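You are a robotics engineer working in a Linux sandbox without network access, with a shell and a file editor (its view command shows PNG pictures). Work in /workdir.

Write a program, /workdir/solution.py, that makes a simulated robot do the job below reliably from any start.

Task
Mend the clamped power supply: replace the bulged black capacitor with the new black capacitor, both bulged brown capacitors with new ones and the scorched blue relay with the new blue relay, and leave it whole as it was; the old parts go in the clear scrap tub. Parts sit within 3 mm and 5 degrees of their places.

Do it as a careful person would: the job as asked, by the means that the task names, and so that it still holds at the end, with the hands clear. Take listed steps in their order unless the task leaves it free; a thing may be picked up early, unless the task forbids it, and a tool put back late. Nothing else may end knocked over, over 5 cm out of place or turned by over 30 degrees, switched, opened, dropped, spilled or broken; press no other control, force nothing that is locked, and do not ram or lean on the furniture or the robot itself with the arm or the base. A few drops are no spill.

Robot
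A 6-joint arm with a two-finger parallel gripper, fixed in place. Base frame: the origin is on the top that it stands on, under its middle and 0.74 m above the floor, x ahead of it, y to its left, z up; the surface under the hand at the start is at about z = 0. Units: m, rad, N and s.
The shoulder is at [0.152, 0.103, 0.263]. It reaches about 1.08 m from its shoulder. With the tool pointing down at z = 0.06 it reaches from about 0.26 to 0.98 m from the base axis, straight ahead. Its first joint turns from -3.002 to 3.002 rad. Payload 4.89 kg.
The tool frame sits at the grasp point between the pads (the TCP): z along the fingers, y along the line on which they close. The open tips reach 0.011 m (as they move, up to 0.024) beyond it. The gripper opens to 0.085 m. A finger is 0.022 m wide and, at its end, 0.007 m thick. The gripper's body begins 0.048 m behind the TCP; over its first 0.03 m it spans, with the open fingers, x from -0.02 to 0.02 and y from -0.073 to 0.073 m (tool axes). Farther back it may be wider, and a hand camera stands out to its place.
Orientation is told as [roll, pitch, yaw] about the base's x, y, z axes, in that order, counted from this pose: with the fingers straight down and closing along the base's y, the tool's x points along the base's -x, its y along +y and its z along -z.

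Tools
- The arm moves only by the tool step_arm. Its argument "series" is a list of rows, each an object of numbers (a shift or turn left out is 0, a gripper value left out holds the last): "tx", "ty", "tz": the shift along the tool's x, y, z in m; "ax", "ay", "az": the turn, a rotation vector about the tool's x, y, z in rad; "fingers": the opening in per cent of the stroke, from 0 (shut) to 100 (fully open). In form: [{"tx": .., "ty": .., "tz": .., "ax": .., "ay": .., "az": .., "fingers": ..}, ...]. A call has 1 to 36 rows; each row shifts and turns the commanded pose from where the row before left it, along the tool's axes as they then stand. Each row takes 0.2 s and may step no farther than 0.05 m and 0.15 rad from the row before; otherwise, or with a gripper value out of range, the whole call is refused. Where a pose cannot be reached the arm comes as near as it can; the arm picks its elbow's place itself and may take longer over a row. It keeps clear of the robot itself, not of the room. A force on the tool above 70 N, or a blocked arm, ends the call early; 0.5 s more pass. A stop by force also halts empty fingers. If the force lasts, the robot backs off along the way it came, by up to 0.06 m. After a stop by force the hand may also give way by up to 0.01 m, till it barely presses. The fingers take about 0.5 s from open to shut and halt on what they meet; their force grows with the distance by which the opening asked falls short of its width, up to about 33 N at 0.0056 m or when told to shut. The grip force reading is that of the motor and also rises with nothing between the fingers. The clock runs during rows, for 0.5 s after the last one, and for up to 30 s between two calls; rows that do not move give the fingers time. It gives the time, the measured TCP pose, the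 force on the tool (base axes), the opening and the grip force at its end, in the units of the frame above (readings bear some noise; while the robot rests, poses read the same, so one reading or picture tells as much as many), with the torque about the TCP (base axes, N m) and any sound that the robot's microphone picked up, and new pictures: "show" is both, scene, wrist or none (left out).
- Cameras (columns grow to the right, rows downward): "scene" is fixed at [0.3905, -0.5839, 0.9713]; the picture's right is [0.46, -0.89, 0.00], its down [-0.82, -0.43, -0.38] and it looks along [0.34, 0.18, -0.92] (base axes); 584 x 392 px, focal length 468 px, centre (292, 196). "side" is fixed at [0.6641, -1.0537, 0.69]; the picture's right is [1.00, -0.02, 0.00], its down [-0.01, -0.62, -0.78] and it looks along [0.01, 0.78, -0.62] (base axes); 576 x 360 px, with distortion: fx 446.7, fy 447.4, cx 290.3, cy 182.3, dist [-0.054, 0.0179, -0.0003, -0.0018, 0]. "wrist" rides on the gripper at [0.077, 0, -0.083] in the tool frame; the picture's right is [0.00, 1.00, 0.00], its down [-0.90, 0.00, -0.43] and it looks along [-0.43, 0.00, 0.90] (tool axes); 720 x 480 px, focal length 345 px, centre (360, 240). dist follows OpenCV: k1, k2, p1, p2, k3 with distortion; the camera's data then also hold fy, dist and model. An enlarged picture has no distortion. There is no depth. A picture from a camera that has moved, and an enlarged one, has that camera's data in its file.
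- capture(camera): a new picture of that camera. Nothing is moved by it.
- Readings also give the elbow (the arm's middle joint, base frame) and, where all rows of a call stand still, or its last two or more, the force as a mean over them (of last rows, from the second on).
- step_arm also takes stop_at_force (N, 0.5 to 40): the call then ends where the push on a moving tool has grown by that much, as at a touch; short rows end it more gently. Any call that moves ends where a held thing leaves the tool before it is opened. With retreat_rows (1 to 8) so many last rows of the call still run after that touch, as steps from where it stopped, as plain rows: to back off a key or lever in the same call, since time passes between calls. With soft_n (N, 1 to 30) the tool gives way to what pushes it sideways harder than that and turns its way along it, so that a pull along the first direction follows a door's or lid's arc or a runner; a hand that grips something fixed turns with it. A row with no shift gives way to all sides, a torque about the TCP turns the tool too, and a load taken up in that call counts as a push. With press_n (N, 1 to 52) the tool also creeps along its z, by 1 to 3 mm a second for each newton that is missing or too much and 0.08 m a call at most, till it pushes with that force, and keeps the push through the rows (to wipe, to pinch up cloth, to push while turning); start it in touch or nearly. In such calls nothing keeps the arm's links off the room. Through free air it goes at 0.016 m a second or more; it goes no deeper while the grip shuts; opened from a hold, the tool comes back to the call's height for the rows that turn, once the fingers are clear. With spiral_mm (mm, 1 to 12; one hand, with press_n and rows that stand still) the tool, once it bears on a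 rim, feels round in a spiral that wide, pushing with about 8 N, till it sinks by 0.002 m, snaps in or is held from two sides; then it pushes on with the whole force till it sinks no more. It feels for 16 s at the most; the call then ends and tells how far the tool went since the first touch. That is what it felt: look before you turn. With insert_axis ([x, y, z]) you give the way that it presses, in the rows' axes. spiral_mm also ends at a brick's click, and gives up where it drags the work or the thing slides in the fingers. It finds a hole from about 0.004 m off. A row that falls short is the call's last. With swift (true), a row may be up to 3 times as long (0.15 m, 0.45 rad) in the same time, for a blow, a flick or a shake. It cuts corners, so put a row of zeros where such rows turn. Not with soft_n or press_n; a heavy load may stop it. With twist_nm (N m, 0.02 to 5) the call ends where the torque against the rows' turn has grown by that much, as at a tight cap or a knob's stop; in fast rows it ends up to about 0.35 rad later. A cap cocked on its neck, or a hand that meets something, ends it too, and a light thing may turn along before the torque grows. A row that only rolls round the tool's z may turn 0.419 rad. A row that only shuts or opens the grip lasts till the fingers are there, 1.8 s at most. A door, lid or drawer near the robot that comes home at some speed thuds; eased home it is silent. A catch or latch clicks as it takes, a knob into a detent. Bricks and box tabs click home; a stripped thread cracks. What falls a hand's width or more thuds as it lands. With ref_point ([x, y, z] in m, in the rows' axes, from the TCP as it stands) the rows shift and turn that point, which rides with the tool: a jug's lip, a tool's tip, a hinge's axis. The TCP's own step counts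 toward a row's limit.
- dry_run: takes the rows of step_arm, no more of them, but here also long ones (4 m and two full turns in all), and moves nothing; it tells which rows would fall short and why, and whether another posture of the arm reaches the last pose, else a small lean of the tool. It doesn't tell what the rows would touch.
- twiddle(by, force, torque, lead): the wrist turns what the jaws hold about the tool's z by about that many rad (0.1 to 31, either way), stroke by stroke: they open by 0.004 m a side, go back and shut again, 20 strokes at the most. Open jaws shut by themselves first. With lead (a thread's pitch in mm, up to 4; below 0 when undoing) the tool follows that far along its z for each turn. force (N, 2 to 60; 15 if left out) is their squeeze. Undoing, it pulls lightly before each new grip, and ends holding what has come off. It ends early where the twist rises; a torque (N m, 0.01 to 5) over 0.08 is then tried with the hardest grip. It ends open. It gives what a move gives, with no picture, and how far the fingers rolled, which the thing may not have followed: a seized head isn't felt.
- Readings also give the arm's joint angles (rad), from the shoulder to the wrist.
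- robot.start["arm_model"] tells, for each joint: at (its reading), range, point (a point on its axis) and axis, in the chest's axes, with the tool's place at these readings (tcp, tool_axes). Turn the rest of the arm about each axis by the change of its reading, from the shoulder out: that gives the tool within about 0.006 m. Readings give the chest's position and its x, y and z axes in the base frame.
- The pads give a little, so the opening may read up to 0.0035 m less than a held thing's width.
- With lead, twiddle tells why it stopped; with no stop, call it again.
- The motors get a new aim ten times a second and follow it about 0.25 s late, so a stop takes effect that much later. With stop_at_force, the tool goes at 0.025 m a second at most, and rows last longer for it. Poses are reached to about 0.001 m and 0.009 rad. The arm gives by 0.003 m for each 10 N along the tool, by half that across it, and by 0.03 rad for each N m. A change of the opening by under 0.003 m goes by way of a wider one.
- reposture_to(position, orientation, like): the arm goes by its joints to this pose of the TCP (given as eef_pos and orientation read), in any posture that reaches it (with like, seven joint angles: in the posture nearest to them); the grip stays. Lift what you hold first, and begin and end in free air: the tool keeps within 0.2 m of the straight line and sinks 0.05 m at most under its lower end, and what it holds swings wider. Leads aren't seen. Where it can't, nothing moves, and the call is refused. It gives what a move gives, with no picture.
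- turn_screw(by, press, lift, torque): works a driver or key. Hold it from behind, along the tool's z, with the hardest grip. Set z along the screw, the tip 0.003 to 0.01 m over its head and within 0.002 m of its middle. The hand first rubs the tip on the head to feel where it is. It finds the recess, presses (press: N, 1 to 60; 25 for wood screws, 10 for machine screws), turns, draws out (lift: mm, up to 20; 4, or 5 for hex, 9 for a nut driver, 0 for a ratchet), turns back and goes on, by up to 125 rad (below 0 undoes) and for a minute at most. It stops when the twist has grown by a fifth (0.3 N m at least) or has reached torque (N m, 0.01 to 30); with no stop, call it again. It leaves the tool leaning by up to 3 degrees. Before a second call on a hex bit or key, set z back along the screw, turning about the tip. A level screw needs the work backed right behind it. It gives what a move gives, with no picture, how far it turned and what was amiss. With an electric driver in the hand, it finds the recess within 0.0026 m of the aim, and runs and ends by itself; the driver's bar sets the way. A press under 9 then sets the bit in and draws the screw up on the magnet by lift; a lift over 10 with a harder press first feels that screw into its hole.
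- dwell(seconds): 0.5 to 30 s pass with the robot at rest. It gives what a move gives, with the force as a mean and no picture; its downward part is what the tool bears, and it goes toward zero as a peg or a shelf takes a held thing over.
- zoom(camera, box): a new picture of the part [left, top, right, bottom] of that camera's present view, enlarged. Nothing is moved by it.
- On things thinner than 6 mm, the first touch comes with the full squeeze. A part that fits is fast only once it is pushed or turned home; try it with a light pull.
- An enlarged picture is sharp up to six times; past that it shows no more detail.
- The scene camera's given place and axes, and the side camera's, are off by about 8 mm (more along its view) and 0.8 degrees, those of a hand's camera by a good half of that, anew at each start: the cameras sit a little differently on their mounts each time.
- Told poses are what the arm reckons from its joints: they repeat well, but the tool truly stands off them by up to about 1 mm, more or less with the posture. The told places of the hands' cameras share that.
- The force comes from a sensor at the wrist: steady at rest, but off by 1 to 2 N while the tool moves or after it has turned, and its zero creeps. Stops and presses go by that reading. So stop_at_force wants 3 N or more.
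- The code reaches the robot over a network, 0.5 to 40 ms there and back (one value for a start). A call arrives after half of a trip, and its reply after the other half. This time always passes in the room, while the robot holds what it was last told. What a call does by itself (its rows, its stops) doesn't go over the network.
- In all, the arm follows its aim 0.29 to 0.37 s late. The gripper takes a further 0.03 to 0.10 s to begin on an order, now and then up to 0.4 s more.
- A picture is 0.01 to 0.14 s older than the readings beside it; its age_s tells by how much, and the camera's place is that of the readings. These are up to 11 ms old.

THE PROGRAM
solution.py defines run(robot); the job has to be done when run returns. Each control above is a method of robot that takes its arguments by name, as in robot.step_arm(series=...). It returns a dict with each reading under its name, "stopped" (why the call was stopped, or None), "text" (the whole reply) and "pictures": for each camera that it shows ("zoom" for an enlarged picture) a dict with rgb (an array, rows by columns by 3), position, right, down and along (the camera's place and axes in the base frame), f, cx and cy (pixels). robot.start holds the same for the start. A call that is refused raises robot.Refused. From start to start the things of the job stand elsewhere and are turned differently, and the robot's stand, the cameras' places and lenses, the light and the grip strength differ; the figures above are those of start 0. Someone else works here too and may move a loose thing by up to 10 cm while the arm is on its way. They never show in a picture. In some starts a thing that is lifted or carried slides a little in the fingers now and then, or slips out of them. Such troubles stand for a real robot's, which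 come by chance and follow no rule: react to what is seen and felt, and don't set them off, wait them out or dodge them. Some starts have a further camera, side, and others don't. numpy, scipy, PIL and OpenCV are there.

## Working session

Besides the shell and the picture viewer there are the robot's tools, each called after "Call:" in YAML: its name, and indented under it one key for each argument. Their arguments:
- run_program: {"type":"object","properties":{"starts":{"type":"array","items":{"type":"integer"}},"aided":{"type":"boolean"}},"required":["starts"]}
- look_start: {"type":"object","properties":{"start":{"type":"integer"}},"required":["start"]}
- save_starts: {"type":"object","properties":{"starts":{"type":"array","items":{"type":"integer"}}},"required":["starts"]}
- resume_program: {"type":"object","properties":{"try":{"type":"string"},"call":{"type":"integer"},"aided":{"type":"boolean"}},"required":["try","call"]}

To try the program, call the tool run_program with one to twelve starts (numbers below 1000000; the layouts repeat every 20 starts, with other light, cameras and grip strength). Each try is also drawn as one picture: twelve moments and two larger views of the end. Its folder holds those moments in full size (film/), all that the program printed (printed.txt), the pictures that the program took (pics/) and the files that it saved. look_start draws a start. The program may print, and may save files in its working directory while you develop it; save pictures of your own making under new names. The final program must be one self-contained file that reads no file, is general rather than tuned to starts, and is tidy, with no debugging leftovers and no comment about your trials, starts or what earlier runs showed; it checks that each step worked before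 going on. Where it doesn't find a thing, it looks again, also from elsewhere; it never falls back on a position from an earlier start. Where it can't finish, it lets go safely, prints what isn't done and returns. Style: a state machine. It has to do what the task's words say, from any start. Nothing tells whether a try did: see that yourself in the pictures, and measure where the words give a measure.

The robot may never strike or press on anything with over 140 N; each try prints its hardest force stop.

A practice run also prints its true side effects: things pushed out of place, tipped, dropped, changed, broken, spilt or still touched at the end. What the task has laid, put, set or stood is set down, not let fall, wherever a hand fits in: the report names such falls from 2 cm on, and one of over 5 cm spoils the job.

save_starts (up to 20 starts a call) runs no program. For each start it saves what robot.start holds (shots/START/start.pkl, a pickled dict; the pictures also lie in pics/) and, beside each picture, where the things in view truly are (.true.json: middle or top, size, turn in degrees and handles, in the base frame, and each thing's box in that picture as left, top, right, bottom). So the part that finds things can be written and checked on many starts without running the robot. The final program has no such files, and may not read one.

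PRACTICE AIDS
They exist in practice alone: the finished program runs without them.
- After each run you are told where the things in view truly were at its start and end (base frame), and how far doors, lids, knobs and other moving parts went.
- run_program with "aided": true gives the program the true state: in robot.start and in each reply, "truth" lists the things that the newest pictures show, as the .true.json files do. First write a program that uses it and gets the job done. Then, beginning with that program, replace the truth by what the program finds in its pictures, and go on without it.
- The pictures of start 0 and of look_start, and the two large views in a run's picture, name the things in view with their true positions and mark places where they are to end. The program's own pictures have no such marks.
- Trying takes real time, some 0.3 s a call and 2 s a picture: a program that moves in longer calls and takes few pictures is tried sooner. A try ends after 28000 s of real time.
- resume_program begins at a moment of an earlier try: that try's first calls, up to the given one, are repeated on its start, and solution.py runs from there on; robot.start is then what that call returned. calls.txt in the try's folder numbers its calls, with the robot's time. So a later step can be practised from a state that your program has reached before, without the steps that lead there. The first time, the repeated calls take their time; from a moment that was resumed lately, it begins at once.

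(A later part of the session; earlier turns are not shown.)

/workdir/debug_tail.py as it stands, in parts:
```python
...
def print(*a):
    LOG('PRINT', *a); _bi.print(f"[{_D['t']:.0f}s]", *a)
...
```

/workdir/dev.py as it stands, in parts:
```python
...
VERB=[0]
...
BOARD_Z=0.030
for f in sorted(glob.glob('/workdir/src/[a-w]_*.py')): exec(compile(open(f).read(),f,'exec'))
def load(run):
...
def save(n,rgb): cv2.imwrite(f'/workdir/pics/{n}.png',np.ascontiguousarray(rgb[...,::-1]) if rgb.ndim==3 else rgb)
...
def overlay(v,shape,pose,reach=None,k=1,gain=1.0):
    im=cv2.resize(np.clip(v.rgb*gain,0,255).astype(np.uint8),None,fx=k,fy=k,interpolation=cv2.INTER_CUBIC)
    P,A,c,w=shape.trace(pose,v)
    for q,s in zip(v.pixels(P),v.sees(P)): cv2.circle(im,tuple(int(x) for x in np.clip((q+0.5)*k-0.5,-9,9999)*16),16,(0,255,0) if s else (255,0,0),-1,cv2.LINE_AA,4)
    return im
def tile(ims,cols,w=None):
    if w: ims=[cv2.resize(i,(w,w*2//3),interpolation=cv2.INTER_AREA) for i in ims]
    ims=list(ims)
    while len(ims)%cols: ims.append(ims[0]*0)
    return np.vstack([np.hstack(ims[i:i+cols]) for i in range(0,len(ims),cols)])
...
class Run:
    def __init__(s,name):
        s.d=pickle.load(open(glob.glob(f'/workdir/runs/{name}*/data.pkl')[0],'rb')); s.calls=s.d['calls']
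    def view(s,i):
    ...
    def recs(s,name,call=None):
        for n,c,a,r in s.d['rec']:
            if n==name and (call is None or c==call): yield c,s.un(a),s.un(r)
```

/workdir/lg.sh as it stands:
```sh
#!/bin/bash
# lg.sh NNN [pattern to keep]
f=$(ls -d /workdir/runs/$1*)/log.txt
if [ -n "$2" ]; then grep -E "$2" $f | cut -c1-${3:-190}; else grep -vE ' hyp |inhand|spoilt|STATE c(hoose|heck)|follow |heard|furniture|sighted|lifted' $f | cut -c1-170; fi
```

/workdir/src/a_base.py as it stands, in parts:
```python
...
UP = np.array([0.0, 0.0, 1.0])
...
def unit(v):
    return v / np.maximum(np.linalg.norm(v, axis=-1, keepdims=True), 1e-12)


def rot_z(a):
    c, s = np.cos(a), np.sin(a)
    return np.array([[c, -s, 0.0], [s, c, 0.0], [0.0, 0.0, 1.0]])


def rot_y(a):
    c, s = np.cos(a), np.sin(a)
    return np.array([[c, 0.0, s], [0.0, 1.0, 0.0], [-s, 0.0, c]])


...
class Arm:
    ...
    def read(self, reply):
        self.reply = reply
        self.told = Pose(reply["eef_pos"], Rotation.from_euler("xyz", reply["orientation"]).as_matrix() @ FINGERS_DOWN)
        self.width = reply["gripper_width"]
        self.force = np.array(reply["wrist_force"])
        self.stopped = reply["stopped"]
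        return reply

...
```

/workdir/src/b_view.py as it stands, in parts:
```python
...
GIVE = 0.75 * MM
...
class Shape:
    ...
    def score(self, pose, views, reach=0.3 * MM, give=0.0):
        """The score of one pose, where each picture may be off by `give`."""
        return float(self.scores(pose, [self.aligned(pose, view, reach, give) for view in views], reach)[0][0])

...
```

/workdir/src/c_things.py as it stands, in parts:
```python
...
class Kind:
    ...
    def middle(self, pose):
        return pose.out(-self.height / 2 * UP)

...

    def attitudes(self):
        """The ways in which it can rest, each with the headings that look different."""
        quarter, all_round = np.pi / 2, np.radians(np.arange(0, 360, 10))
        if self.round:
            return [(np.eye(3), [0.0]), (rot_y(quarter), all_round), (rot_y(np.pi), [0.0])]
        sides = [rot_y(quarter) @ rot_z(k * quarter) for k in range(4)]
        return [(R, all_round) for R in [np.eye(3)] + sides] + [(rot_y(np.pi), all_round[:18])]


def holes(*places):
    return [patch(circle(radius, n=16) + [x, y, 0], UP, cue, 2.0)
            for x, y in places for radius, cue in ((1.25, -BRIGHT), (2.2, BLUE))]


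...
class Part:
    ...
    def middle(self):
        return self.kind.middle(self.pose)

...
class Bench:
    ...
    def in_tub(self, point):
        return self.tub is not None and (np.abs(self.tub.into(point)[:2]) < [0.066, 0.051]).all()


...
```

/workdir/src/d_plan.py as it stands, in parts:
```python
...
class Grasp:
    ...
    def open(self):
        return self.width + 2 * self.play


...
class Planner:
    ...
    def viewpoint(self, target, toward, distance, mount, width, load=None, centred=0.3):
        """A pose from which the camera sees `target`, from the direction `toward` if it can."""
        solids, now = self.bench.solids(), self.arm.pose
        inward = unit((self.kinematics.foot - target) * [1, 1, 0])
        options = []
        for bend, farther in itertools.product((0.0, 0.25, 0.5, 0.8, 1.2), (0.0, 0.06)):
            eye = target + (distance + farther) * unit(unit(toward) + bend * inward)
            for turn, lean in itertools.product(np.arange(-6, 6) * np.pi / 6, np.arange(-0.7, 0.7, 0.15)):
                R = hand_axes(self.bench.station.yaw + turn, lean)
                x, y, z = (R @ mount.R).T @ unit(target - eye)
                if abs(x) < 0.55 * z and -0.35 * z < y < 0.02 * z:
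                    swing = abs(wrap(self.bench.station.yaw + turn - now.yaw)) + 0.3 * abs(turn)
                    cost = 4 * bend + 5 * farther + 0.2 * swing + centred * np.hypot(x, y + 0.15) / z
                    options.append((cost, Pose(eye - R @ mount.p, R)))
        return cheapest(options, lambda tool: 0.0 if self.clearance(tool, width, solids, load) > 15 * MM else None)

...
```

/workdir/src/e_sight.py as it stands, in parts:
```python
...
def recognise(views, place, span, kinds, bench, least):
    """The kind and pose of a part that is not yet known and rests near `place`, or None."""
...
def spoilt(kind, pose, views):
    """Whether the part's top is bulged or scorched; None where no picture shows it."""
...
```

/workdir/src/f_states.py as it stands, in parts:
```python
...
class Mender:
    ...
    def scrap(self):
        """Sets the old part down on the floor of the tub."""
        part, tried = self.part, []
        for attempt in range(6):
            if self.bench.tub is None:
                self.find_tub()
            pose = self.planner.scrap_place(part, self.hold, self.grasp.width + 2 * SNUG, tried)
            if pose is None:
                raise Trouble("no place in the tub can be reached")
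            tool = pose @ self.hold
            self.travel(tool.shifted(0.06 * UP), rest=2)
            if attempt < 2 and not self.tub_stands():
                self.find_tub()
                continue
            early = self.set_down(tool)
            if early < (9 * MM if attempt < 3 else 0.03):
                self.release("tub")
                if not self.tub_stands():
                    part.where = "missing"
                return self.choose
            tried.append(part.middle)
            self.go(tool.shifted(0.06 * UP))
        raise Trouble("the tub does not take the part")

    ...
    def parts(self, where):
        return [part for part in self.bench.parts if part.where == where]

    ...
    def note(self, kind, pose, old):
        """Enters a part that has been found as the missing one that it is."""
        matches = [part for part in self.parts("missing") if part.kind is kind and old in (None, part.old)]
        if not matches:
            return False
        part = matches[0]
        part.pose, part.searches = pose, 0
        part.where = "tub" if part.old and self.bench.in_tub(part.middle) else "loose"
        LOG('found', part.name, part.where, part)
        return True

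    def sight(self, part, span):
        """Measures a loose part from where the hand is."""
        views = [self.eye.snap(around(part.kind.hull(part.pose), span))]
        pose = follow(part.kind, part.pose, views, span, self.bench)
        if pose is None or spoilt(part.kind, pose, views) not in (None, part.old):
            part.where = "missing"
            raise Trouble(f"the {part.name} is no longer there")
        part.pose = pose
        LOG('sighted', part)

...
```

```bash
cd /workdir && ./lg.sh 010_start3/ | head -20; ./lg.sh 010_start39
```

```text
/workdir/runs/010_start3/calls.txt:1 0.9 s step_arm
/workdir/runs/010_start3/calls.txt:2 0.9 s capture
/workdir/runs/010_start3/calls.txt:3 5.0 s step_arm
/workdir/runs/010_start3/calls.txt:4 5.0 s capture
/workdir/runs/010_start3/calls.txt:5 10.0 s step_arm
/workdir/runs/010_start3/calls.txt:6 10.0 s zoom
/workdir/runs/010_start3/calls.txt:7 14.2 s step_arm
/workdir/runs/010_start3/calls.txt:8 14.2 s zoom
/workdir/runs/010_start3/calls.txt:9 16.7 s step_arm
/workdir/runs/010_start3/calls.txt:10 16.7 s zoom
/workdir/runs/010_start3/calls.txt:11 19.1 s step_arm
/workdir/runs/010_start3/calls.txt:12 19.1 s zoom
/workdir/runs/010_start3/calls.txt:13 23.4 s step_arm
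/workdir/runs/010_start3/calls.txt:14 23.4 s zoom
/workdir/runs/010_start3/calls.txt:15 26.4 s step_arm
/workdir/runs/010_start3/calls.txt:16 26.4 s zoom
/workdir/runs/010_start3/calls.txt:17 29.8 s step_arm
/workdir/runs/010_start3/calls.txt:18 29.8 s zoom
/workdir/runs/010_start3/calls.txt:19 33.3 s step_arm
/workdir/runs/010_start3/calls.txt:20 33.3 s capture
[0s c0 p0] STATE locate None
[1s c2 p1] STATE calibrate None
[29s c18 p9] calib [-0.52 -3.03  6.81] [ 0.05 -1.06  3.51] 0.1800446807741378 [4, 5, 4, 6, 5, 6, 6]
[29s c18 p9] STATE survey None
[46s c30 p15] places [[336.0, -76.0], [286.0, -80.0], [108.0, -108.0], [146.0, -42.0], [-48.0, 114.0]]
[54s c34 p17] found new black capacitor loose [339.4 -79.6  23.5] ax[-0.0, 0.001, 1.0] yaw35.1 TRUE new  d[-0.4 -0.6 -0.8] dyaw0.2 tilt0
[60s c38 p19] found new blue relay loose [286.2 -81.5  17. ] ax[-0.001, 0.0, 1.0] yaw166.8 TRUE new  d[-0.4 -0.4 -0.7] dyaw-0.1 tilt0
[66s c42 p21] found new brown capacitor loose [ 111.8 -107.8   21.1] ax[-0.0, -0.0, 1.0] yaw131.7 TRUE new  d[-0.5  0.  -0.2] dyaw-0.2 tilt0
[71s c46 p23] found new brown capacitor loose [146.7 -44.7  21. ] ax[-0.0, 0.001, 1.0] yaw90.4 TRUE new  d[-0.2  0.1 -0.2] dyaw-0.5 tilt0
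[71s c46 p23] STATE take old black capacitor
[71s c46 p23] grasp 30 6 0 False [-0.    0.   -6.62]
[82s c50 p23] STATE scrap old black capacitor
[86s c52 p24] tub 0.72 1.9
[92s c54 p24] set down [-0.91 -0.53 -0.2 ] [-0.4  0.4  0.6] True
[95s c57 p25] tub 0.65 1.5
[95s c57 p25] STATE take new black capacitor
[95s c57 p25] grasp 30 6 0 True [-0.    0.   -6.62]
[99s c59 p26] grasp 30 6 0 True [-0.01 -0.   -6.62]
[103s c62 p27] centre [-0.01 -0.12  0.04]
[106s c64 p27] STATE insert new black capacitor
[110s c66 p28] held [-56.    9.4  94.3] ax[0.005, 0.005, 1.0] yaw-0.4 TRUE new  d[-0.7 -0.5  0. ] dyaw-0.3 tilt1
[110s c66 p28] socket [0.08 0.17 0.  ] 0.96 68.37790203713175
[116s c69 p28] set down [-0.03  0.3   1.55] [-0.7  0.1 -1.7] True
[120s c70 p28] stopped stopped in row 2: it sank and bears again, or is held from two sides; the commanded pose is now the measured one
[120s c70 p28] press [ 0.07 -0.1   0.85] [-0.7  0.2  0. ] stopped in row 2: it sank and bears again, or is held from two sides; the commanded pose is now the measured one
[123s c73 p29] verify C1 [-0.05  0.21  0.68] [-0.01  0.21 -0.07] 0.89
[123s c73 p29] STATE take old brown capacitor
[123s c73 p29] grasp 22 6 0 False [-0.    0.   -0.87]
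[130s c77 p29] STATE scrap old brown capacitor
[133s c79 p30] tub 0.68 0.9
[140s c81 p30] set down [-0.13 -0.46 -0.69] [ 0.1 -0.1 -0.1] True
[143s c84 p31] tub 0.68 0.3
[143s c84 p31] STATE take new brown capacitor
[143s c84 p31] grasp 22 6 0 True [-0.01  0.   -0.87]
[147s c86 p32] grasp 22 6 0 True [-0.01 -0.   -0.87]
[152s c89 p33] centre [-0.06 -0.16  0.02]
[155s c92 p33] STATE insert new brown capacitor
[160s c94 p34] held [46.2  3.7 90.5] ax[0.008, 0.002, 1.0] yaw0.2 TRUE new  d[-0.4 -0.7  0.2] dyaw0.3 tilt1
[160s c94 p34] socket [ 0.04  0.01 -0.  ] 0.97 69.81452018115057
[166s c97 p34] set down [-0.01 -0.04  1.36] [ 0.2 -0.8  0. ] True
[169s c98 p34] stopped stopped in row 2: it sank and bears again, or is held from two sides; the commanded pose is now the measured one
[169s c98 p34] press [-0.11 -0.14  0.46] [ 0.4 -0.1  1.6] stopped in row 2: it sank and bears again, or is held from two sides; the commanded pose is now the measured one
[172s c101 p35] verify C7 [-0.06  0.21  0.76] [-0.09  0.15 -0.06] 0.87
[172s c101 p35] STATE take old brown capacitor
[172s c101 p35] grasp 22 6 0 False [-0.    0.   -0.87]
[179s c105 p35] STATE scrap old brown capacitor
[183s c107 p36] tub 0.66 0.7
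[189s c109 p36] set down [ 0.3  -0.27 -0.66] [0.2 0.9 0.6] True
[193s c112 p37] tub 0.67 0.6
[193s c112 p37] STATE take new brown capacitor
[193s c112 p37] grasp 22 6 0 True [-0.    0.   -0.87]
[196s c114 p38] grasp 22 6 0 True [-0.    0.   -0.87]
[201s c117 p39] centre [0.18 0.04 0.02]
[204s c119 p39] STATE insert new brown capacitor
[209s c121 p40] held [80.2  4.6 91.1] ax[0.0, -0.004, 1.0] yaw-0.5 TRUE new  d[-0.6 -0.  -0.1] dyaw-0.4 tilt0
[209s c121 p40] socket [0.08 0.08 0.  ] 0.97 69.75805221360594
[215s c124 p40] set down [-0.1   0.    0.52] [ 0.3  0.1 -1.1] True
[218s c125 p40] stopped stopped in row 2: it sank and bears again, or is held from two sides; the commanded pose is now the measured one
[218s c125 p40] press [0.1  0.   0.42] [-0.2  0.6  0.4] stopped in row 2: it sank and bears again, or is held from two sides; the commanded pose is now the measured one
[221s c128 p41] verify C8 [-0.07 -0.13  0.57] [-0.    0.28 -0.1 ] 0.9
[221s c128 p41] STATE take old blue relay
[221s c128 p41] grasp 16 6 0 False [-0.    0.    5.54]
[229s c132 p41] STATE scrap old blue relay
[232s c134 p42] tub 0.69 0.8
[239s c136 p42] set down [ 0.05 -0.22 -0.5 ] [-0.2  0.1  0.6] True
[242s c139 p43] tub 0.69 1.0
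[242s c139 p43] STATE take new blue relay
[242s c139 p43] grasp 16 6 0 True [-0.01 -0.    5.54]
[248s c141 p44] PRINT take: the new blue relay is no longer there
[248s c141 p44] STATE recover new blue relay
[250s c143 p44] STATE survey new blue relay
[268s c155 p50] places [[246.0, -122.0]]
[285s c163 p54] found new blue relay loose [ 246.1 -123.3   15. ] ax[0.39, -0.921, -0.002] yaw113.0 TRUE new  d[ 1.7  4.6 -0.2] dyaw-161.9 tilt90
[285s c163 p54] STATE take new blue relay
[285s c163 p54] grasp 16 6 35 False [14.38  0.   -1.96]
[290s c165 p55] PRINT take: the new blue relay is no longer there
[290s c165 p55] STATE recover new blue relay
[292s c166 p55] STATE survey new blue relay
[309s c178 p61] places [[246.0, -122.0], [-48.0, 114.0], [60.0, 114.0], [-118.0, -2.0]]
[324s c186 p65] found new blue relay loose [ 246.2 -123.3   15.1] ax[0.395, -0.919, -0.001] yaw113.3 TRUE new  d[ 1.8  4.6 -0.1] dyaw-161.6 tilt90
[324s c186 p65] STATE take new blue relay
[324s c186 p65] grasp 16 6 35 False [14.38  0.   -1.96]
[332s c188 p66] PRINT take: the new blue relay is no longer there
[332s c188 p66] STATE recover new blue relay
[334s c189 p66] STATE survey new blue relay
[352s c201 p72] places [[248.0, -124.0]]
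[368s c209 p76] found new blue relay loose [ 246.  -123.3   15.1] ax[-0.382, 0.924, -0.006] yaw-67.5 TRUE new  d[-0.3  0.  -0.1] dyaw17.6 tilt90
[368s c209 p76] STATE take new blue relay
[368s c209 p76] grasp 16 6 35 False [14.42  0.   -2.02]
[377s c211 p77] grasp 16 6 35 False [14.43  0.   -2.03]
[383s c214 p78] PRINT take: the new blue relay is no longer there
[383s c214 p78] STATE recover new blue relay
[384s c215 p78] STATE survey new blue relay
[402s c227 p84] places [[246.0, -124.0]]
[417s c235 p88] found new blue relay loose [ 246.1 -123.3   15.1] ax[-0.384, 0.923, 0.002] yaw-67.4 TRUE new  d[-0.3  0.  -0.1] dyaw17.7 tilt90
[417s c235 p88] STATE take new blue relay
[417s c235 p88] grasp 16 6 35 False [14.35  0.   -1.91]
[426s c237 p89] grasp 16 6 35 False [14.35  0.   -1.91]
[431s c240 p90] centre [-0.01  0.04  0.13]
[435s c243 p90] STATE restage new blue relay
[439s c245 p91] held [ 169.7 -130.    47.4] ax[-0.001, 0.004, 1.0] yaw-0.0 TRUE new  d[-0.2 -0.5 -0.3] dyaw0.1 tilt0
[445s c248 p91] set down [0.13 0.43 0.28] [0.6 0.  1.7] True
[448s c250 p91] STATE take new blue relay
[448s c250 p91] grasp 16 6 0 True [ 0.   -0.    5.54]
[451s c252 p92] grasp 16 6 0 True [-0.02  0.    5.54]
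[455s c255 p93] centre [0.37 0.11 0.01]
[459s c258 p93] STATE insert new blue relay
[462s c260 p94] held [-0.7 -1.4 88.2] ax[0.013, 0.002, 1.0] yaw0.2 TRUE new  d[-0.2 -0.1  0.5] dyaw0.3 tilt0
[462s c260 p94] socket [-0.18  0.19 -0.  ] 0.97 66.72123412108076
[469s c263 p94] set down [-0.14  0.03 -3.2 ] [-0.2 -0.3  0. ] True
[470s c264 p94] stopped stopped in row 2: it sank and bears again, or is held from two sides; the commanded pose is now the measured one
[470s c264 p94] press [-0.04 -0.47  0.6 ] [-0.3 -0.1  0.8] stopped in row 2: it sank and bears again, or is held from two sides; the commanded pose is now the measured on
[473s c267 p95] verify RL1 [ 0.2  -0.04  0.24] [0.07 0.44 0.15] 0.97
[473s c267 p95] STATE inspect new blue relay
[476s c269 p96] verify C1 [0.27 0.16 0.87] [ 0.2   0.25 -0.  ] 0.9
[478s c271 p97] verify C7 [0.01 0.18 0.7 ] [0.14 0.23 0.17] 0.82
[480s c273 p98] verify C8 [ 0.21 -0.2   0.66] [0.21 0.34 0.03] 0.83
[482s c275 p99] verify RL1 [0.24 0.44 0.1 ] [-0.03  0.47  0.35] 0.99
[482s c275 p99] STATE finish new blue relay
[484s c276 p99] PRINT The power supply is mended.grep: /workdir/runs/010_start3/data.pkl: binary file matches
grep: /workdir/runs/010_start3/film: Is a directory
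grep: /workdir/runs/010_start3/film.png: binary file matches
```

```bash
cd /workdir && sed -i 's#f=$(ls -d /workdir/runs/$1\*)/log.txt#f=/workdir/runs/$1/log.txt#' lg.sh && sed -i "s#glob.glob(f'/workdir/runs/{name}\*/data.pkl')\[0\]#f'/workdir/runs/{name}/data.pkl'#" dev.py && ./lg.sh 010_start3 . | head -24; ./lg.sh 010_start39 'c1(59|63|65)|c2(05|09|11|14|37|40) '
cat > t14.py <<'E'
from dev import *
R=Run('010_start39'); VERB[0]=0
ims=[]
for c,a,r in R.recs('recognise',163):
    k,p=r
    ims+=[overlay(v,k.whole,p) for v in a[0]]
for c in (165,214):
  for c,a,r in R.recs('follow',c):
    ims+=[overlay(a[2][0],a[0].whole,a[1])]
save('a',tile(ims,3,640))
E
python t14.py
```

```text
[0s c0 p0] STATE locate None
[1s c2 p1] STATE calibrate None
[30s c18 p9] calib [-0.94 -2.47 -4.32] [-10.37  -1.75   0.03] 0.21005462056206242 [4, 5, 4, 6, 6, 6, 6]
[30s c18 p9] STATE survey None
[47s c30 p15] furniture (250, 163) [250. 163.   0.] 0 0.76
[47s c30 p15] furniture (250, 18) [250.  18.  -0.] 0 0.98
[47s c30 p15] furniture (100, 280) [158. 266.  -0.] 8 0.93
[47s c30 p15] places [[-26.0, -62.0], [48.0, -90.0], [368.0, 116.0], [164.0, -118.0], [-50.0, 114.0], [60.0, 114.0], [-118.0, 58.0]]
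[55s c34 p17] hyp black capacitor [-1.  0.  0.] 60 0.63
[55s c34 p17] hyp black capacitor [-0.  0. -1.] -22 0.22
[55s c34 p17] hyp brown capacitor [0. 0. 1.] -59 0.18
[55s c34 p17] hyp brown capacitor [-1.  0.  0.] -34 0.17
[55s c34 p17] hyp brown capacitor [-0.  0. -1.] -17 0.21
[55s c34 p17] hyp blue relay [0. 0. 1.] -8 0.38
[55s c34 p17] hyp blue relay [-1.  0.  0.] -32 0.23
[55s c34 p17] hyp blue relay [-0.  1.  0.] -32 0.26
[55s c34 p17] hyp blue relay [1. 0. 0.] -35 0.21
[55s c34 p17] hyp blue relay [ 0. -1.  0.] -32 0.26
[55s c34 p17] hyp blue relay [-0.  0. -1.] -32 0.25
[55s c34 p17] PRINT survey: the camera cannot get there
[55s c34 p17] STATE recover None
[55s c34 p17] STATE choose None
[55s c34 p17] STATE survey None
[72s c46 p23] furniture (250, 163) [250. 163.   0.] 0 0.73
[274s c159 p52] hyp blue relay [0. 0. 1.] -8 0.38
[274s c159 p52] hyp blue relay [-1.  0.  0.] 41 0.54
[274s c159 p52] hyp blue relay [-0.  1.  0.] -48 0.18
[274s c159 p52] hyp blue relay [1. 0. 0.] 132 0.84
[274s c159 p52] hyp blue relay [ 0. -1.  0.] -48 0.18
[274s c159 p52] hyp blue relay [-0.  0. -1.] -17 0.32
[285s c163 p54] hyp blue relay [0. 0. 1.] 2 0.4
[285s c163 p54] hyp blue relay [-1.  0.  0.] 99 0.56
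[285s c163 p54] hyp blue relay [-0.  1.  0.] -78 0.22
[285s c163 p54] hyp blue relay [1. 0. 0.] 120 0.61
[285s c163 p54] hyp blue relay [ 0. -1.  0.] -78 0.22
[285s c163 p54] hyp blue relay [-0.  0. -1.] 10 0.42
[285s c163 p54] spoilt blue relay [[0.7799999713897705, 0.75]]
[285s c163 p54] found new blue relay loose [ 246.1 -123.3   15. ] ax[0.39, -0.921, -0.002] yaw113.0 TRUE new  d[ 1.7  4.6 -0.2] dyaw-161.9 tilt90
[285s c163 p54] STATE choose new blue relay
[285s c163 p54] STATE take new blue relay
[285s c163 p54] grasp 16 6 35 False [14.38  0.   -1.96]
[290s c165 p55] follow blue relay 0.5
[290s c165 p55] PRINT take: the new blue relay is no longer there
[290s c165 p55] STATE recover new blue relay
[357s c205 p74] hyp blue relay [0. 0. 1.] -5 0.39
[357s c205 p74] hyp blue relay [-1.  0.  0.] 30 0.5
[357s c205 p74] hyp blue relay [-0.  1.  0.] -49 0.17
[357s c205 p74] hyp blue relay [1. 0. 0.] 74 0.8
[357s c205 p74] hyp blue relay [ 0. -1.  0.] -51 0.17
[357s c205 p74] hyp blue relay [-0.  0. -1.] -15 0.33
[368s c209 p76] hyp blue relay [0. 0. 1.] 6 0.41
[368s c209 p76] hyp blue relay [-1.  0.  0.] 105 0.57
[368s c209 p76] hyp blue relay [-0.  1.  0.] -78 0.22
[368s c209 p76] hyp blue relay [1. 0. 0.] 265 0.9
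[368s c209 p76] hyp blue relay [ 0. -1.  0.] -78 0.22
[368s c209 p76] hyp blue relay [-0.  0. -1.] 16 0.44
[368s c209 p76] spoilt blue relay [[0.5899999737739563, 0.6200000047683716]]
[368s c209 p76] found new blue relay loose [ 246.  -123.3   15.1] ax[-0.382, 0.924, -0.006] yaw-67.5 TRUE new  d[-0.3  0.  -0.1] dyaw17.6 tilt90
[368s c209 p76] STATE choose new blue relay
[368s c209 p76] STATE take new blue relay
[368s c209 p76] grasp 16 6 35 False [14.42  0.   -2.02]
[377s c211 p77] follow blue relay 0.94
[377s c211 p77] spoilt blue relay [[0.6700000166893005, 0.6899999976158142]]
[377s c211 p77] sighted [ 246.2 -123.2   15.2] ax[-0.392, 0.92, -0.006] yaw-66.9 TRUE new  d[-0.1 -0.  -0. ] dyaw18.2 tilt90
[377s c211 p77] grasp 16 6 35 False [14.43  0.   -2.03]
[383s c214 p78] follow blue relay 0.98
[383s c214 p78] spoilt blue relay [[0.10000000149011612, 0.4699999988079071]]
[383s c214 p78] PRINT take: the new blue relay is no longer there
[383s c214 p78] STATE recover new blue relay
[426s c237 p89] follow blue relay 0.93
[426s c237 p89] spoilt blue relay [[0.6899999976158142, 0.6899999976158142]]
[426s c237 p89] sighted [ 246.3 -123.4   15.1] ax[-0.395, 0.919, 0.002] yaw-66.8 TRUE new  d[-0.2 -0.2 -0.1] dyaw18.4 tilt90
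[426s c237 p89] grasp 16 6 35 False [14.35  0.   -1.91]
[431s c240 p90] follow blue relay 0.98
[431s c240 p90] spoilt blue relay [[0.1599999964237213, 0.46000000834465027]]
[431s c240 p90] sighted [ 246.2 -123.4   15.2] ax[-0.395, 0.918, 0.003] yaw-66.7 TRUE new  d[-0.2 -0.2  0. ] dyaw18.4 tilt90
[431s c240 p90] centre [-0.01  0.04  0.13]
```

View /workdir/pics/a.png

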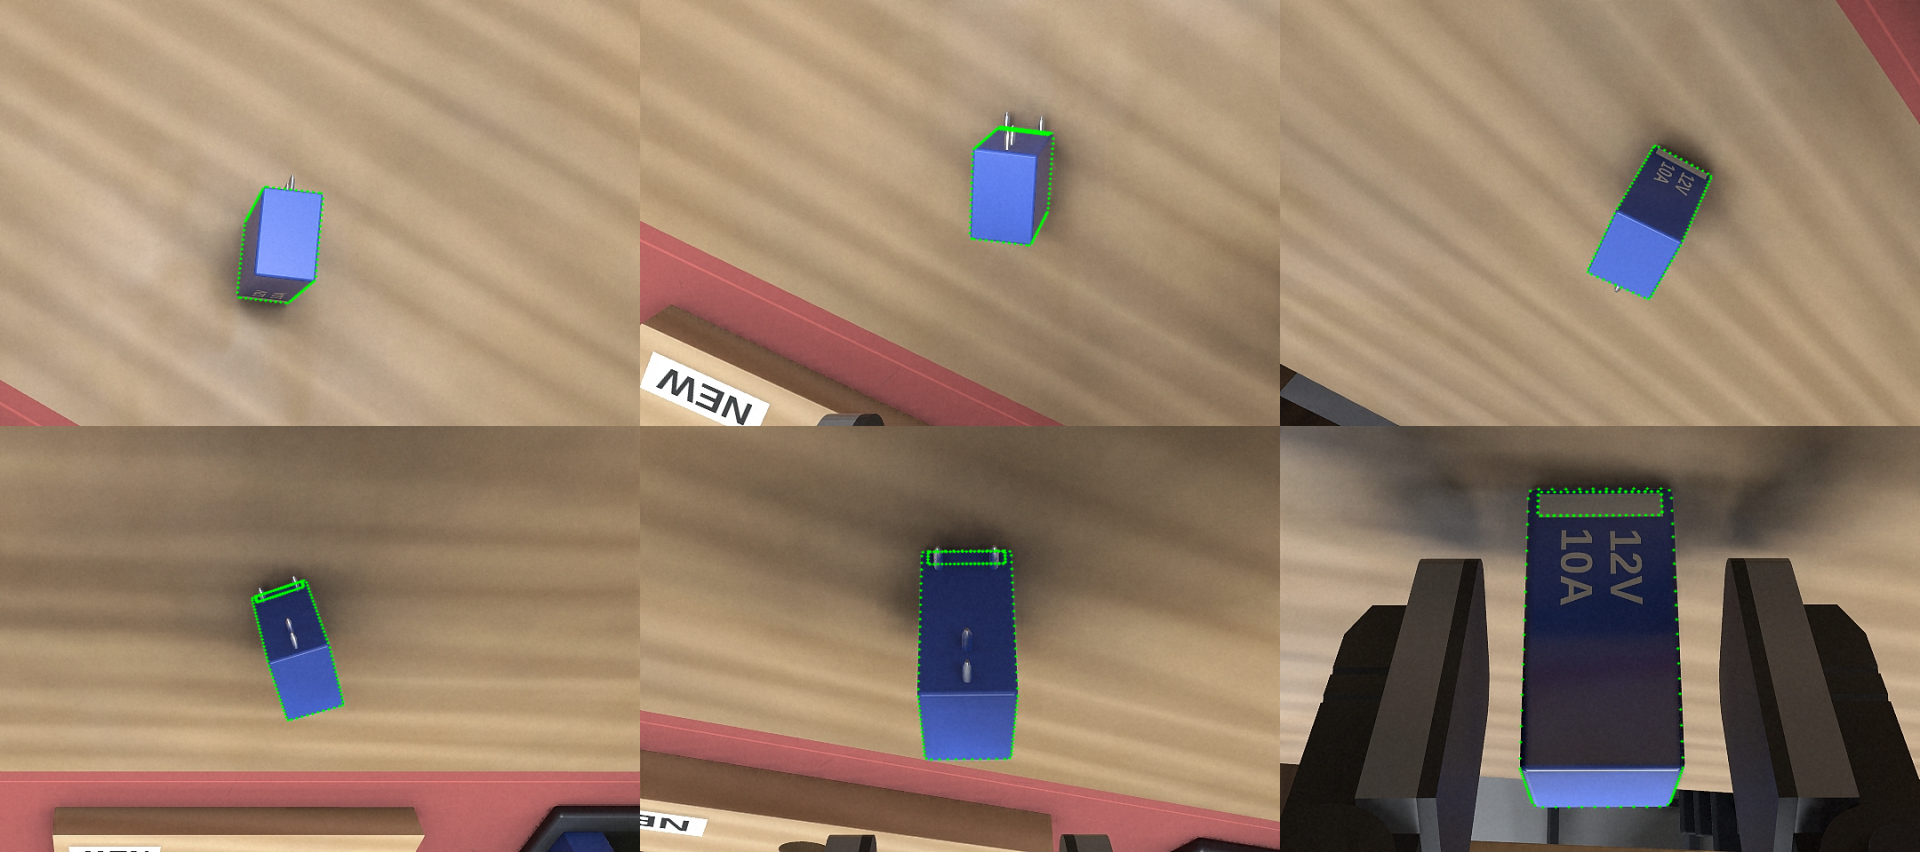

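```bash
cd /workdir && cat > ed.py <<'E'
def sub(f,a,b):
    s=open(f).read(); assert s.count(a)==1,(f,a,s.count(a)); open(f,'w').write(s.replace(a,b))
def between(f,a,b,new):
    s=open(f).read(); i=s.index(a); j=s.index(b,i); open(f,'w').write(s[:i]+new+s[j:])
A,B,C,D,Ee,F=['/workdir/src/'+x for x in('a_base.py','b_view.py','c_things.py','d_plan.py','e_sight.py','f_states.py')]
E
python - <<'E'
from ed import *
between(C,'    def attitudes(self):','def holes(','''    def attitudes(self):
        """The ways in which it can rest, each with a half turn of headings; opposite headings look alike."""
        quarter, halves = np.pi / 2, np.radians(np.arange(0, 360, 10)).reshape(2, -1)
        if self.round:
            return [(np.eye(3), [0.0]), (rot_y(np.pi), [0.0])] + [(rot_y(quarter), half) for half in halves]
        sides = [rot_y(quarter) @ rot_z(k * quarter) for k in range(4)]
        return [(rot_y(np.pi), halves[0])] + list(itertools.product([np.eye(3)] + sides, halves))


''')
sub(D,'''        for bend, farther in itertools.product((0.0, 0.25, 0.5, 0.8, 1.2), (0.0, 0.06)):
            eye = target + (distance + farther) * unit(unit(toward) + bend * inward)
''','''        bends = [0 * UP] + [size * way for size in (0.25, 0.5, 0.8, 1.2) for way in (inward, 2 * UP - inward)]
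        for bend, farther in itertools.product(bends, (0.0, 0.06)):
            sight = unit(unit(toward) + bend)
            eye = target + (distance + farther) * sight
''')
sub(D,'''cost = 4 * bend + 5 * farther + 0.2 * swing + centred * np.hypot(x, y + 0.15) / z
                    options''','''cost = 5 * (np.linalg.norm(sight - unit(toward)) + farther) + 0.2 * swing
                    cost += centred * np.hypot(x, y + 0.15) / z
                    options''')
sub(F,'''        if pose is None or spoilt(part.kind, pose, views) not in (None, part.old):''','''        if pose is None:''')
sub(F,'''        matches = [part for part in self.parts("missing") if part.kind is kind and old in (None, part.old)]
        if not matches:
            return False
        part = matches[0]
''','''        matches = [part for part in self.parts("missing") if part.kind is kind]
        part = min(matches, key=lambda part: part.old != old)
        if self.bench.in_tub(kind.middle(pose)) and old not in (None, part.old):
            return False
''')
E
./build.sh debug
cat > t15.py <<'E'
from dev import *
R=Run('010_start39'); VERB[0]=0
for c,a,r in R.recs('recognise'):
    t=time.time(); q=recognise(*a); print(c,round(time.time()-t,1),q and (q[0].name,q[1].R[:,2].round(2),round(q[0].whole.score(q[1],a[0],give=GIVE),2)))
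E
python t15.py
```

```text
1710 solution.py
34 1.7 ('black capacitor', array([0., 0., 1.]), 0.89)
38 1.4 ('blue relay', array([-0.,  0.,  1.]), 0.95)
42 0.6 ('brown capacitor', array([-0.,  0.,  1.]), 0.86)
46 0.5 ('brown capacitor', array([0., 0., 1.]), 0.88)
159 1.1 ('blue relay', array([0.37, 0.93, 0.  ]), 0.84)
163 1.3 ('blue relay', array([0.37, 0.93, 0.01]), 0.9)
182 1.1 ('blue relay', array([ 0.37,  0.93, -0.  ]), 0.84)
186 1.2 ('blue relay', array([ 0.37,  0.93, -0.01]), 0.9)
205 1.1 ('blue relay', array([ 0.36,  0.93, -0.  ]), 0.8)
209 1.4 ('blue relay', array([ 0.38,  0.92, -0.01]), 0.9)
231 1.1 ('blue relay', array([0.37, 0.93, 0.  ]), 0.87)
235 1.2 ('blue relay', array([0.38, 0.93, 0.  ]), 0.91)
```

Call:
run_program:
  starts: [3,7,10,14]
  aided: true

```text
start 3: the program ran to its end; ended at 367 s after 200 calls; force stops 0; side effects: none; picture: runs/011_start3/film.png
truly, at the start (base frame, m): new black capacitor middle [0.388, -0.204, 0.015], turned -80.0 degrees; new brown capacitor middle [0.793, -0.358, 0.018], turned 141.0 degrees; new brown capacitor middle [0.483, -0.376, 0.018], turned 82.0 degrees; new blue relay middle [0.422, -0.279, 0.015], turned -101.0 degrees; bulged black capacitor middle [0.419, -0.133, 0.045], turned -45.0 degrees; bulged brown capacitor middle [0.487, -0.209, 0.042], turned -45.0 degrees; bulged brown capacitor middle [0.51, -0.232, 0.042], turned -45.0 degrees; scorched blue relay middle [0.45, -0.179, 0.04], turned -45.0 degrees; tub top [0.743, -0.24, 0.004], turned -45.0 degrees; new parts block middle [0.64, -0.343, 0.007], turned -45.0 degrees
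truly, at the end (base frame, m): new black capacitor middle [0.419, -0.133, 0.045], turned -45.0 degrees; new brown capacitor middle [0.51, -0.233, 0.042], turned -45.0 degrees; new brown capacitor middle [0.487, -0.209, 0.042], turned -45.0 degrees; new blue relay middle [0.451, -0.179, 0.041], turned -45.0 degrees; bulged black capacitor middle [0.708, -0.216, 0.025], turned -45.0 degrees; bulged brown capacitor middle [0.767, -0.275, 0.022], turned -45.0 degrees; bulged brown capacitor middle [0.762, -0.222, 0.022], turned 58.0 degrees; scorched blue relay middle [0.733, -0.25, 0.019], turned -46.0 degrees; tub top [0.743, -0.24, 0.004], turned -45.0 degrees; new parts block middle [0.64, -0.343, 0.007], turned -45.0 degrees; white spacer middle [0.271, -0.017, 0.02], turned -45.0 degrees; wing nut middle [0.298, 0.02, 0.023], turned -45.0 degrees; white spacer middle [0.244, 0.011, 0.02], turned -45.0 degrees; black knob middle [0.33, 0.052, 0.022], turned -45.0 degrees; clear scrap tub middle [0.743, -0.24, 0.023], turned -45.0 degrees; brass thumb nut middle [0.262, 0.057, 0.021], turned -45.0 degrees
[356s] insert: the hand fell short
[368s] The power supply is mended.
robot s 367.5 calls 200 pics 58 cpu 21 real 511

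start 7: the program ran to its end; ended at 714 s after 388 calls; force stops 1, the hardest at 102 N; side effects: none; picture: runs/011_start7/film.png
truly, at the start (base frame, m): new black capacitor middle [0.709, -0.335, 0.015], turned -78.0 degrees; new brown capacitor middle [0.793, -0.196, 0.018], turned 120.0 degrees; new brown capacitor middle [0.795, -0.554, 0.018], turned 28.0 degrees; new blue relay middle [0.586, -0.406, 0.015], turned -4.0 degrees; bulged black capacitor middle [0.525, -0.239, 0.045], turned -45.0 degrees; bulged brown capacitor middle [0.593, -0.315, 0.042], turned -45.0 degrees; bulged brown capacitor middle [0.616, -0.338, 0.042], turned -45.0 degrees; scorched blue relay middle [0.557, -0.285, 0.04], turned -45.0 degrees; tub top [0.849, -0.346, 0.004], turned -45.0 degrees; white spacer middle [0.377, -0.123, 0.02], turned -45.0 degrees; white spacer middle [0.35, -0.095, 0.02], turned -45.0 degrees; wing nut middle [0.404, -0.086, 0.023], turned -45.0 degrees
truly, at the end (base frame, m): new black capacitor middle [0.709, -0.335, 0.015], turned -78.0 degrees; new brown capacitor middle [0.793, -0.196, 0.018], turned 120.0 degrees; new brown capacitor middle [0.795, -0.554, 0.018], turned 28.0 degrees; new blue relay middle [0.586, -0.406, 0.015], turned -4.0 degrees; bulged black capacitor middle [0.814, -0.322, 0.025], turned -45.0 degrees; bulged brown capacitor middle [0.593, -0.315, 0.042], turned -45.0 degrees; bulged brown capacitor middle [0.616, -0.338, 0.042], turned -45.0 degrees; scorched blue relay middle [0.557, -0.285, 0.04], turned -45.0 degrees; tub top [0.849, -0.346, 0.004], turned -45.0 degrees; new parts block middle [0.746, -0.449, 0.007], turned -45.0 degrees; wing nut middle [0.404, -0.086,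 0.023], turned -45.0 degrees; black knob middle [0.436, -0.054, 0.022], turned -45.0 degrees; clear scrap tub middle [0.849, -0.346, 0.023], turned -45.0 degrees; brass thumb nut middle [0.368, -0.049, 0.021], turned -45.0 degrees; white spacer middle [0.322, -0.067, 0.02], turned -45.0 degrees; black knob middle [0.4, -0.018, 0.022], turned -45.0 degrees
[115s] take: the new black capacitor is no longer there
[162s] take: the new black capacitor is no longer there
[209s] take: the new black capacitor is no longer there
[253s] survey: the hand was stopped: stopped in row 26: the arm was blocked (hand on something outside); the commanded pose is now the measured one
[277s] comb: the camera cannot get there
[302s] survey: the hand was stopped: stopped in row 34: the arm was blocked (hand on something outside); the commanded pose is now the measured one
[336s] take: the new black capacitor is no longer there
[382s] take: the new black capacitor is no longer there
[423s] take: the new black capacitor is no longer there
[462s] survey: the hand was stopped: stopped in row 35: the arm was blocked (hand on something outside); the commanded pose is now the measured one
[522s] take: the new black capacitor is no longer there
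[568s] survey: the hand was stopped: stopped in row 28: the arm was blocked (hand on something outside); the commanded pose is now the measured one
[604s] survey: the hand was stopped: stopped in row 23: the force on the tool passed its limit at 102 N (the readings are from after the stop); the commanded pose is now the measured one
[608s] survey: the hand fell short
[637s] take: the new black capacitor is no longer there
[677s] take: the new black capacitor is no longer there
[711s] survey: the hand was stopped: stopped in row 28: the arm was blocked (hand on something outside); the commanded pose is now the measured one
[714s] Not done: C1 has no new black capacitor; the old brown capacitor of C7 is not in the tub; C7 has no new brown capacitor; the old brown capacitor of C8 is not in the tub; C8 has no new brown capacitor; the old blue relay of RL1 is not in the tub; RL1 has no new blue relay.
robot s 714.3 calls 388 pics 181 cpu 66 real 849

start 10: the program ran to its end; ended at 1487 s after 821 calls; force stops 0; side effects: none; picture: runs/011_start10/film.png
truly, at the start (base frame, m): new black capacitor middle [0.712, -0.576, 0.021], turned -33.0 degrees; new brown capacitor middle [0.906, -0.58, 0.018], turned 28.0 degrees; new brown capacitor middle [0.698, -0.248, 0.011], turned 16.0 degrees; new blue relay middle [0.617, -0.515, 0.015], turned 146.0 degrees; bulged black capacitor middle [0.56, -0.274, 0.045], turned -45.0 degrees; bulged brown capacitor middle [0.628, -0.35, 0.042], turned -45.0 degrees; bulged brown capacitor middle [0.651, -0.374, 0.042], turned -45.0 degrees; scorched blue relay middle [0.592, -0.32, 0.04], turned -45.0 degrees; tub top [0.884, -0.381, 0.004], turned -45.0 degrees; white spacer middle [0.413,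 -0.158, 0.02], turned -45.0 degrees; white spacer middle [0.385, -0.13, 0.02], turned -45.0 degrees; white spacer middle [0.357, -0.103, 0.02], turned -45.0 degrees; wing nut middle [0.44, -0.121, 0.023], turned -45.0 degrees; brass thumb nut middle [0.403, -0.085, 0.021], turned -45.0 degrees; white spacer middle [0.33, -0.075, 0.02], turned -45.0 degrees; black knob middle [0.472, -0.09, 0.022], turned -45.0 degrees
truly, at the end (base frame, m): new black capacitor middle [0.56, -0.274, 0.045], turned -45.0 degrees; new brown capacitor middle [0.652, -0.374, 0.042], turned -45.0 degrees; new brown capacitor middle [0.628, -0.351, 0.042], turned -45.0 degrees; new blue relay middle [0.617, -0.515, 0.015], turned 146.0 degrees; bulged black capacitor middle [0.851, -0.358, 0.025], turned -45.0 degrees; bulged brown capacitor middle [0.887, -0.405, 0.022], turned -45.0 degrees; bulged brown capacitor middle [0.901, -0.359, 0.022], turned 45.0 degrees; scorched blue relay middle [0.516, -0.429, 0.008], turned 45.0 degrees; tub top [0.885, -0.382, 0.004], turned -45.0 degrees; new parts block middle [0.782, -0.484, 0.007], turned -45.0 degrees; wing nut middle [0.44, -0.121, 0.023], turned -45.0 degrees; black knob middle [0.472, -0.09, 0.022], turned -45.0 degrees; clear scrap tub middle [0.885, -0.382, 0.023], turned -45.0 degrees; brass thumb nut middle [0.403, -0.085, 0.021], turned -45.0 degrees; orange blade fuse middle [0.494, -0.049, 0.017], turned -45.0 degrees; black knob middle [0.435, -0.053, 0.022], turned -45.0 degrees
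[30s] calibrate: the pictures of the board do not agree
[438s] survey: the camera cannot get there
[714s] take: the new brown capacitor is no longer there
[762s] take: the new brown capacitor is no longer there
[814s] take: the new brown capacitor is no longer there
[862s] take: the new brown capacitor is no longer there
[908s] take: the new brown capacitor is no longer there
[1047s] scrap: the tub does not take the part
[1082s] scrap: the tub does not take the part
[1139s] scrap: the tub does not take the part
[1175s] scrap: the tub does not take the part
[1210s] scrap: the tub does not take the part
[1214s] restage: the old blue relay slipped out
[1313s] scrap: the tub does not take the part
[1360s] scrap: the tub does not take the part
[1427s] scrap: the tub does not take the part
[1474s] scrap: the tub does not take the part
[1487s] Not done: the old blue relay of RL1 is not in the tub; RL1 has no new blue relay.
robot s 1487.0 calls 821 pics 260 cpu 153 real 2244

start 14: the program ran to its end; ended at 931 s after 592 calls; force stops 0; side effects: none; picture: runs/011_start14/film.png
truly, at the start (base frame, m): new black capacitor middle [0.727, -0.338, 0.015], turned -50.0 degrees; new brown capacitor middle [0.646, -0.355, 0.018], turned -114.0 degrees; new brown capacitor middle [0.607, -0.498, 0.018], turned -142.0 degrees; new blue relay middle [0.82, -0.496, 0.015], turned 59.0 degrees; bulged black capacitor middle [0.489, -0.203, 0.045], turned -45.0 degrees; bulged brown capacitor middle [0.557, -0.28, 0.042], turned -45.0 degrees; bulged brown capacitor middle [0.581, -0.303, 0.042], turned -45.0 degrees; scorched blue relay middle [0.521, -0.249, 0.04], turned -45.0 degrees; tub top [0.817, -0.308, 0.004], turned -47.0 degrees;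 black heat sink middle [0.465, 0.045, 0.026], turned -45.0 degrees; orange blade fuse middle [0.424, 0.022, 0.017], turned -45.0 degrees; black knob middle [0.401, -0.019, 0.022], turned -45.0 degrees; blue filter capacitor middle [0.428, 0.081, 0.026], turned -45.0 degrees; black knob middle [0.364, 0.018, 0.022], turned -45.0 degrees; wing nut middle [0.369, -0.051, 0.023], turned -45.0 degrees; red tone card middle [0.368, 0.077, 0.025], turned -45.0 degrees
truly, at the end (base frame, m): new black capacitor middle [0.727, -0.338, 0.015], turned -50.0 degrees; new brown capacitor middle [0.557, -0.28, 0.042], turned -45.0 degrees; new brown capacitor middle [0.581, -0.303, 0.042], turned -45.0 degrees; new blue relay middle [0.521, -0.249, 0.04], turned -45.0 degrees; bulged black capacitor middle [0.489, -0.203, 0.045], turned -45.0 degrees; bulged brown capacitor middle [0.784, -0.282, 0.022], turned -47.0 degrees; bulged brown capacitor middle [0.839, -0.343, 0.022], turned -47.0 degrees; scorched blue relay middle [0.838, -0.288, 0.019], turned 43.0 degrees; tub top [0.817, -0.308, 0.004], turned -47.0 degrees; new parts block middle [0.71, -0.424, 0.007], turned -50.0 degrees; white spacer middle [0.342, -0.087, 0.02], turned -45.0 degrees; wing nut middle [0.369, -0.051, 0.023], turned -45.0 degrees; white spacer middle [0.314, -0.06, 0.02], turned -45.0 degrees; black knob middle [0.401, -0.019, 0.022], turned -45.0 degrees; clear scrap tub middle [0.817, -0.308, 0.023], turned -47.0 degrees; brass thumb nut middle [0.332, -0.014, 0.021], turned -45.0 degrees
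[31s] calibrate: the pictures of the board do not agree
[65s] calibrate: the pictures of the board do not agree
[99s] calibrate: the pictures of the board do not agree
[418s] survey: the camera cannot get there
[504s] comb: the camera cannot get there
[558s] survey: the camera cannot get there
[931s] Not done: the old black capacitor of C1 is not in the tub; C1 has no new black capacitor.
robot s 930.9 calls 592 pics 269 cpu 89 real 1120
```

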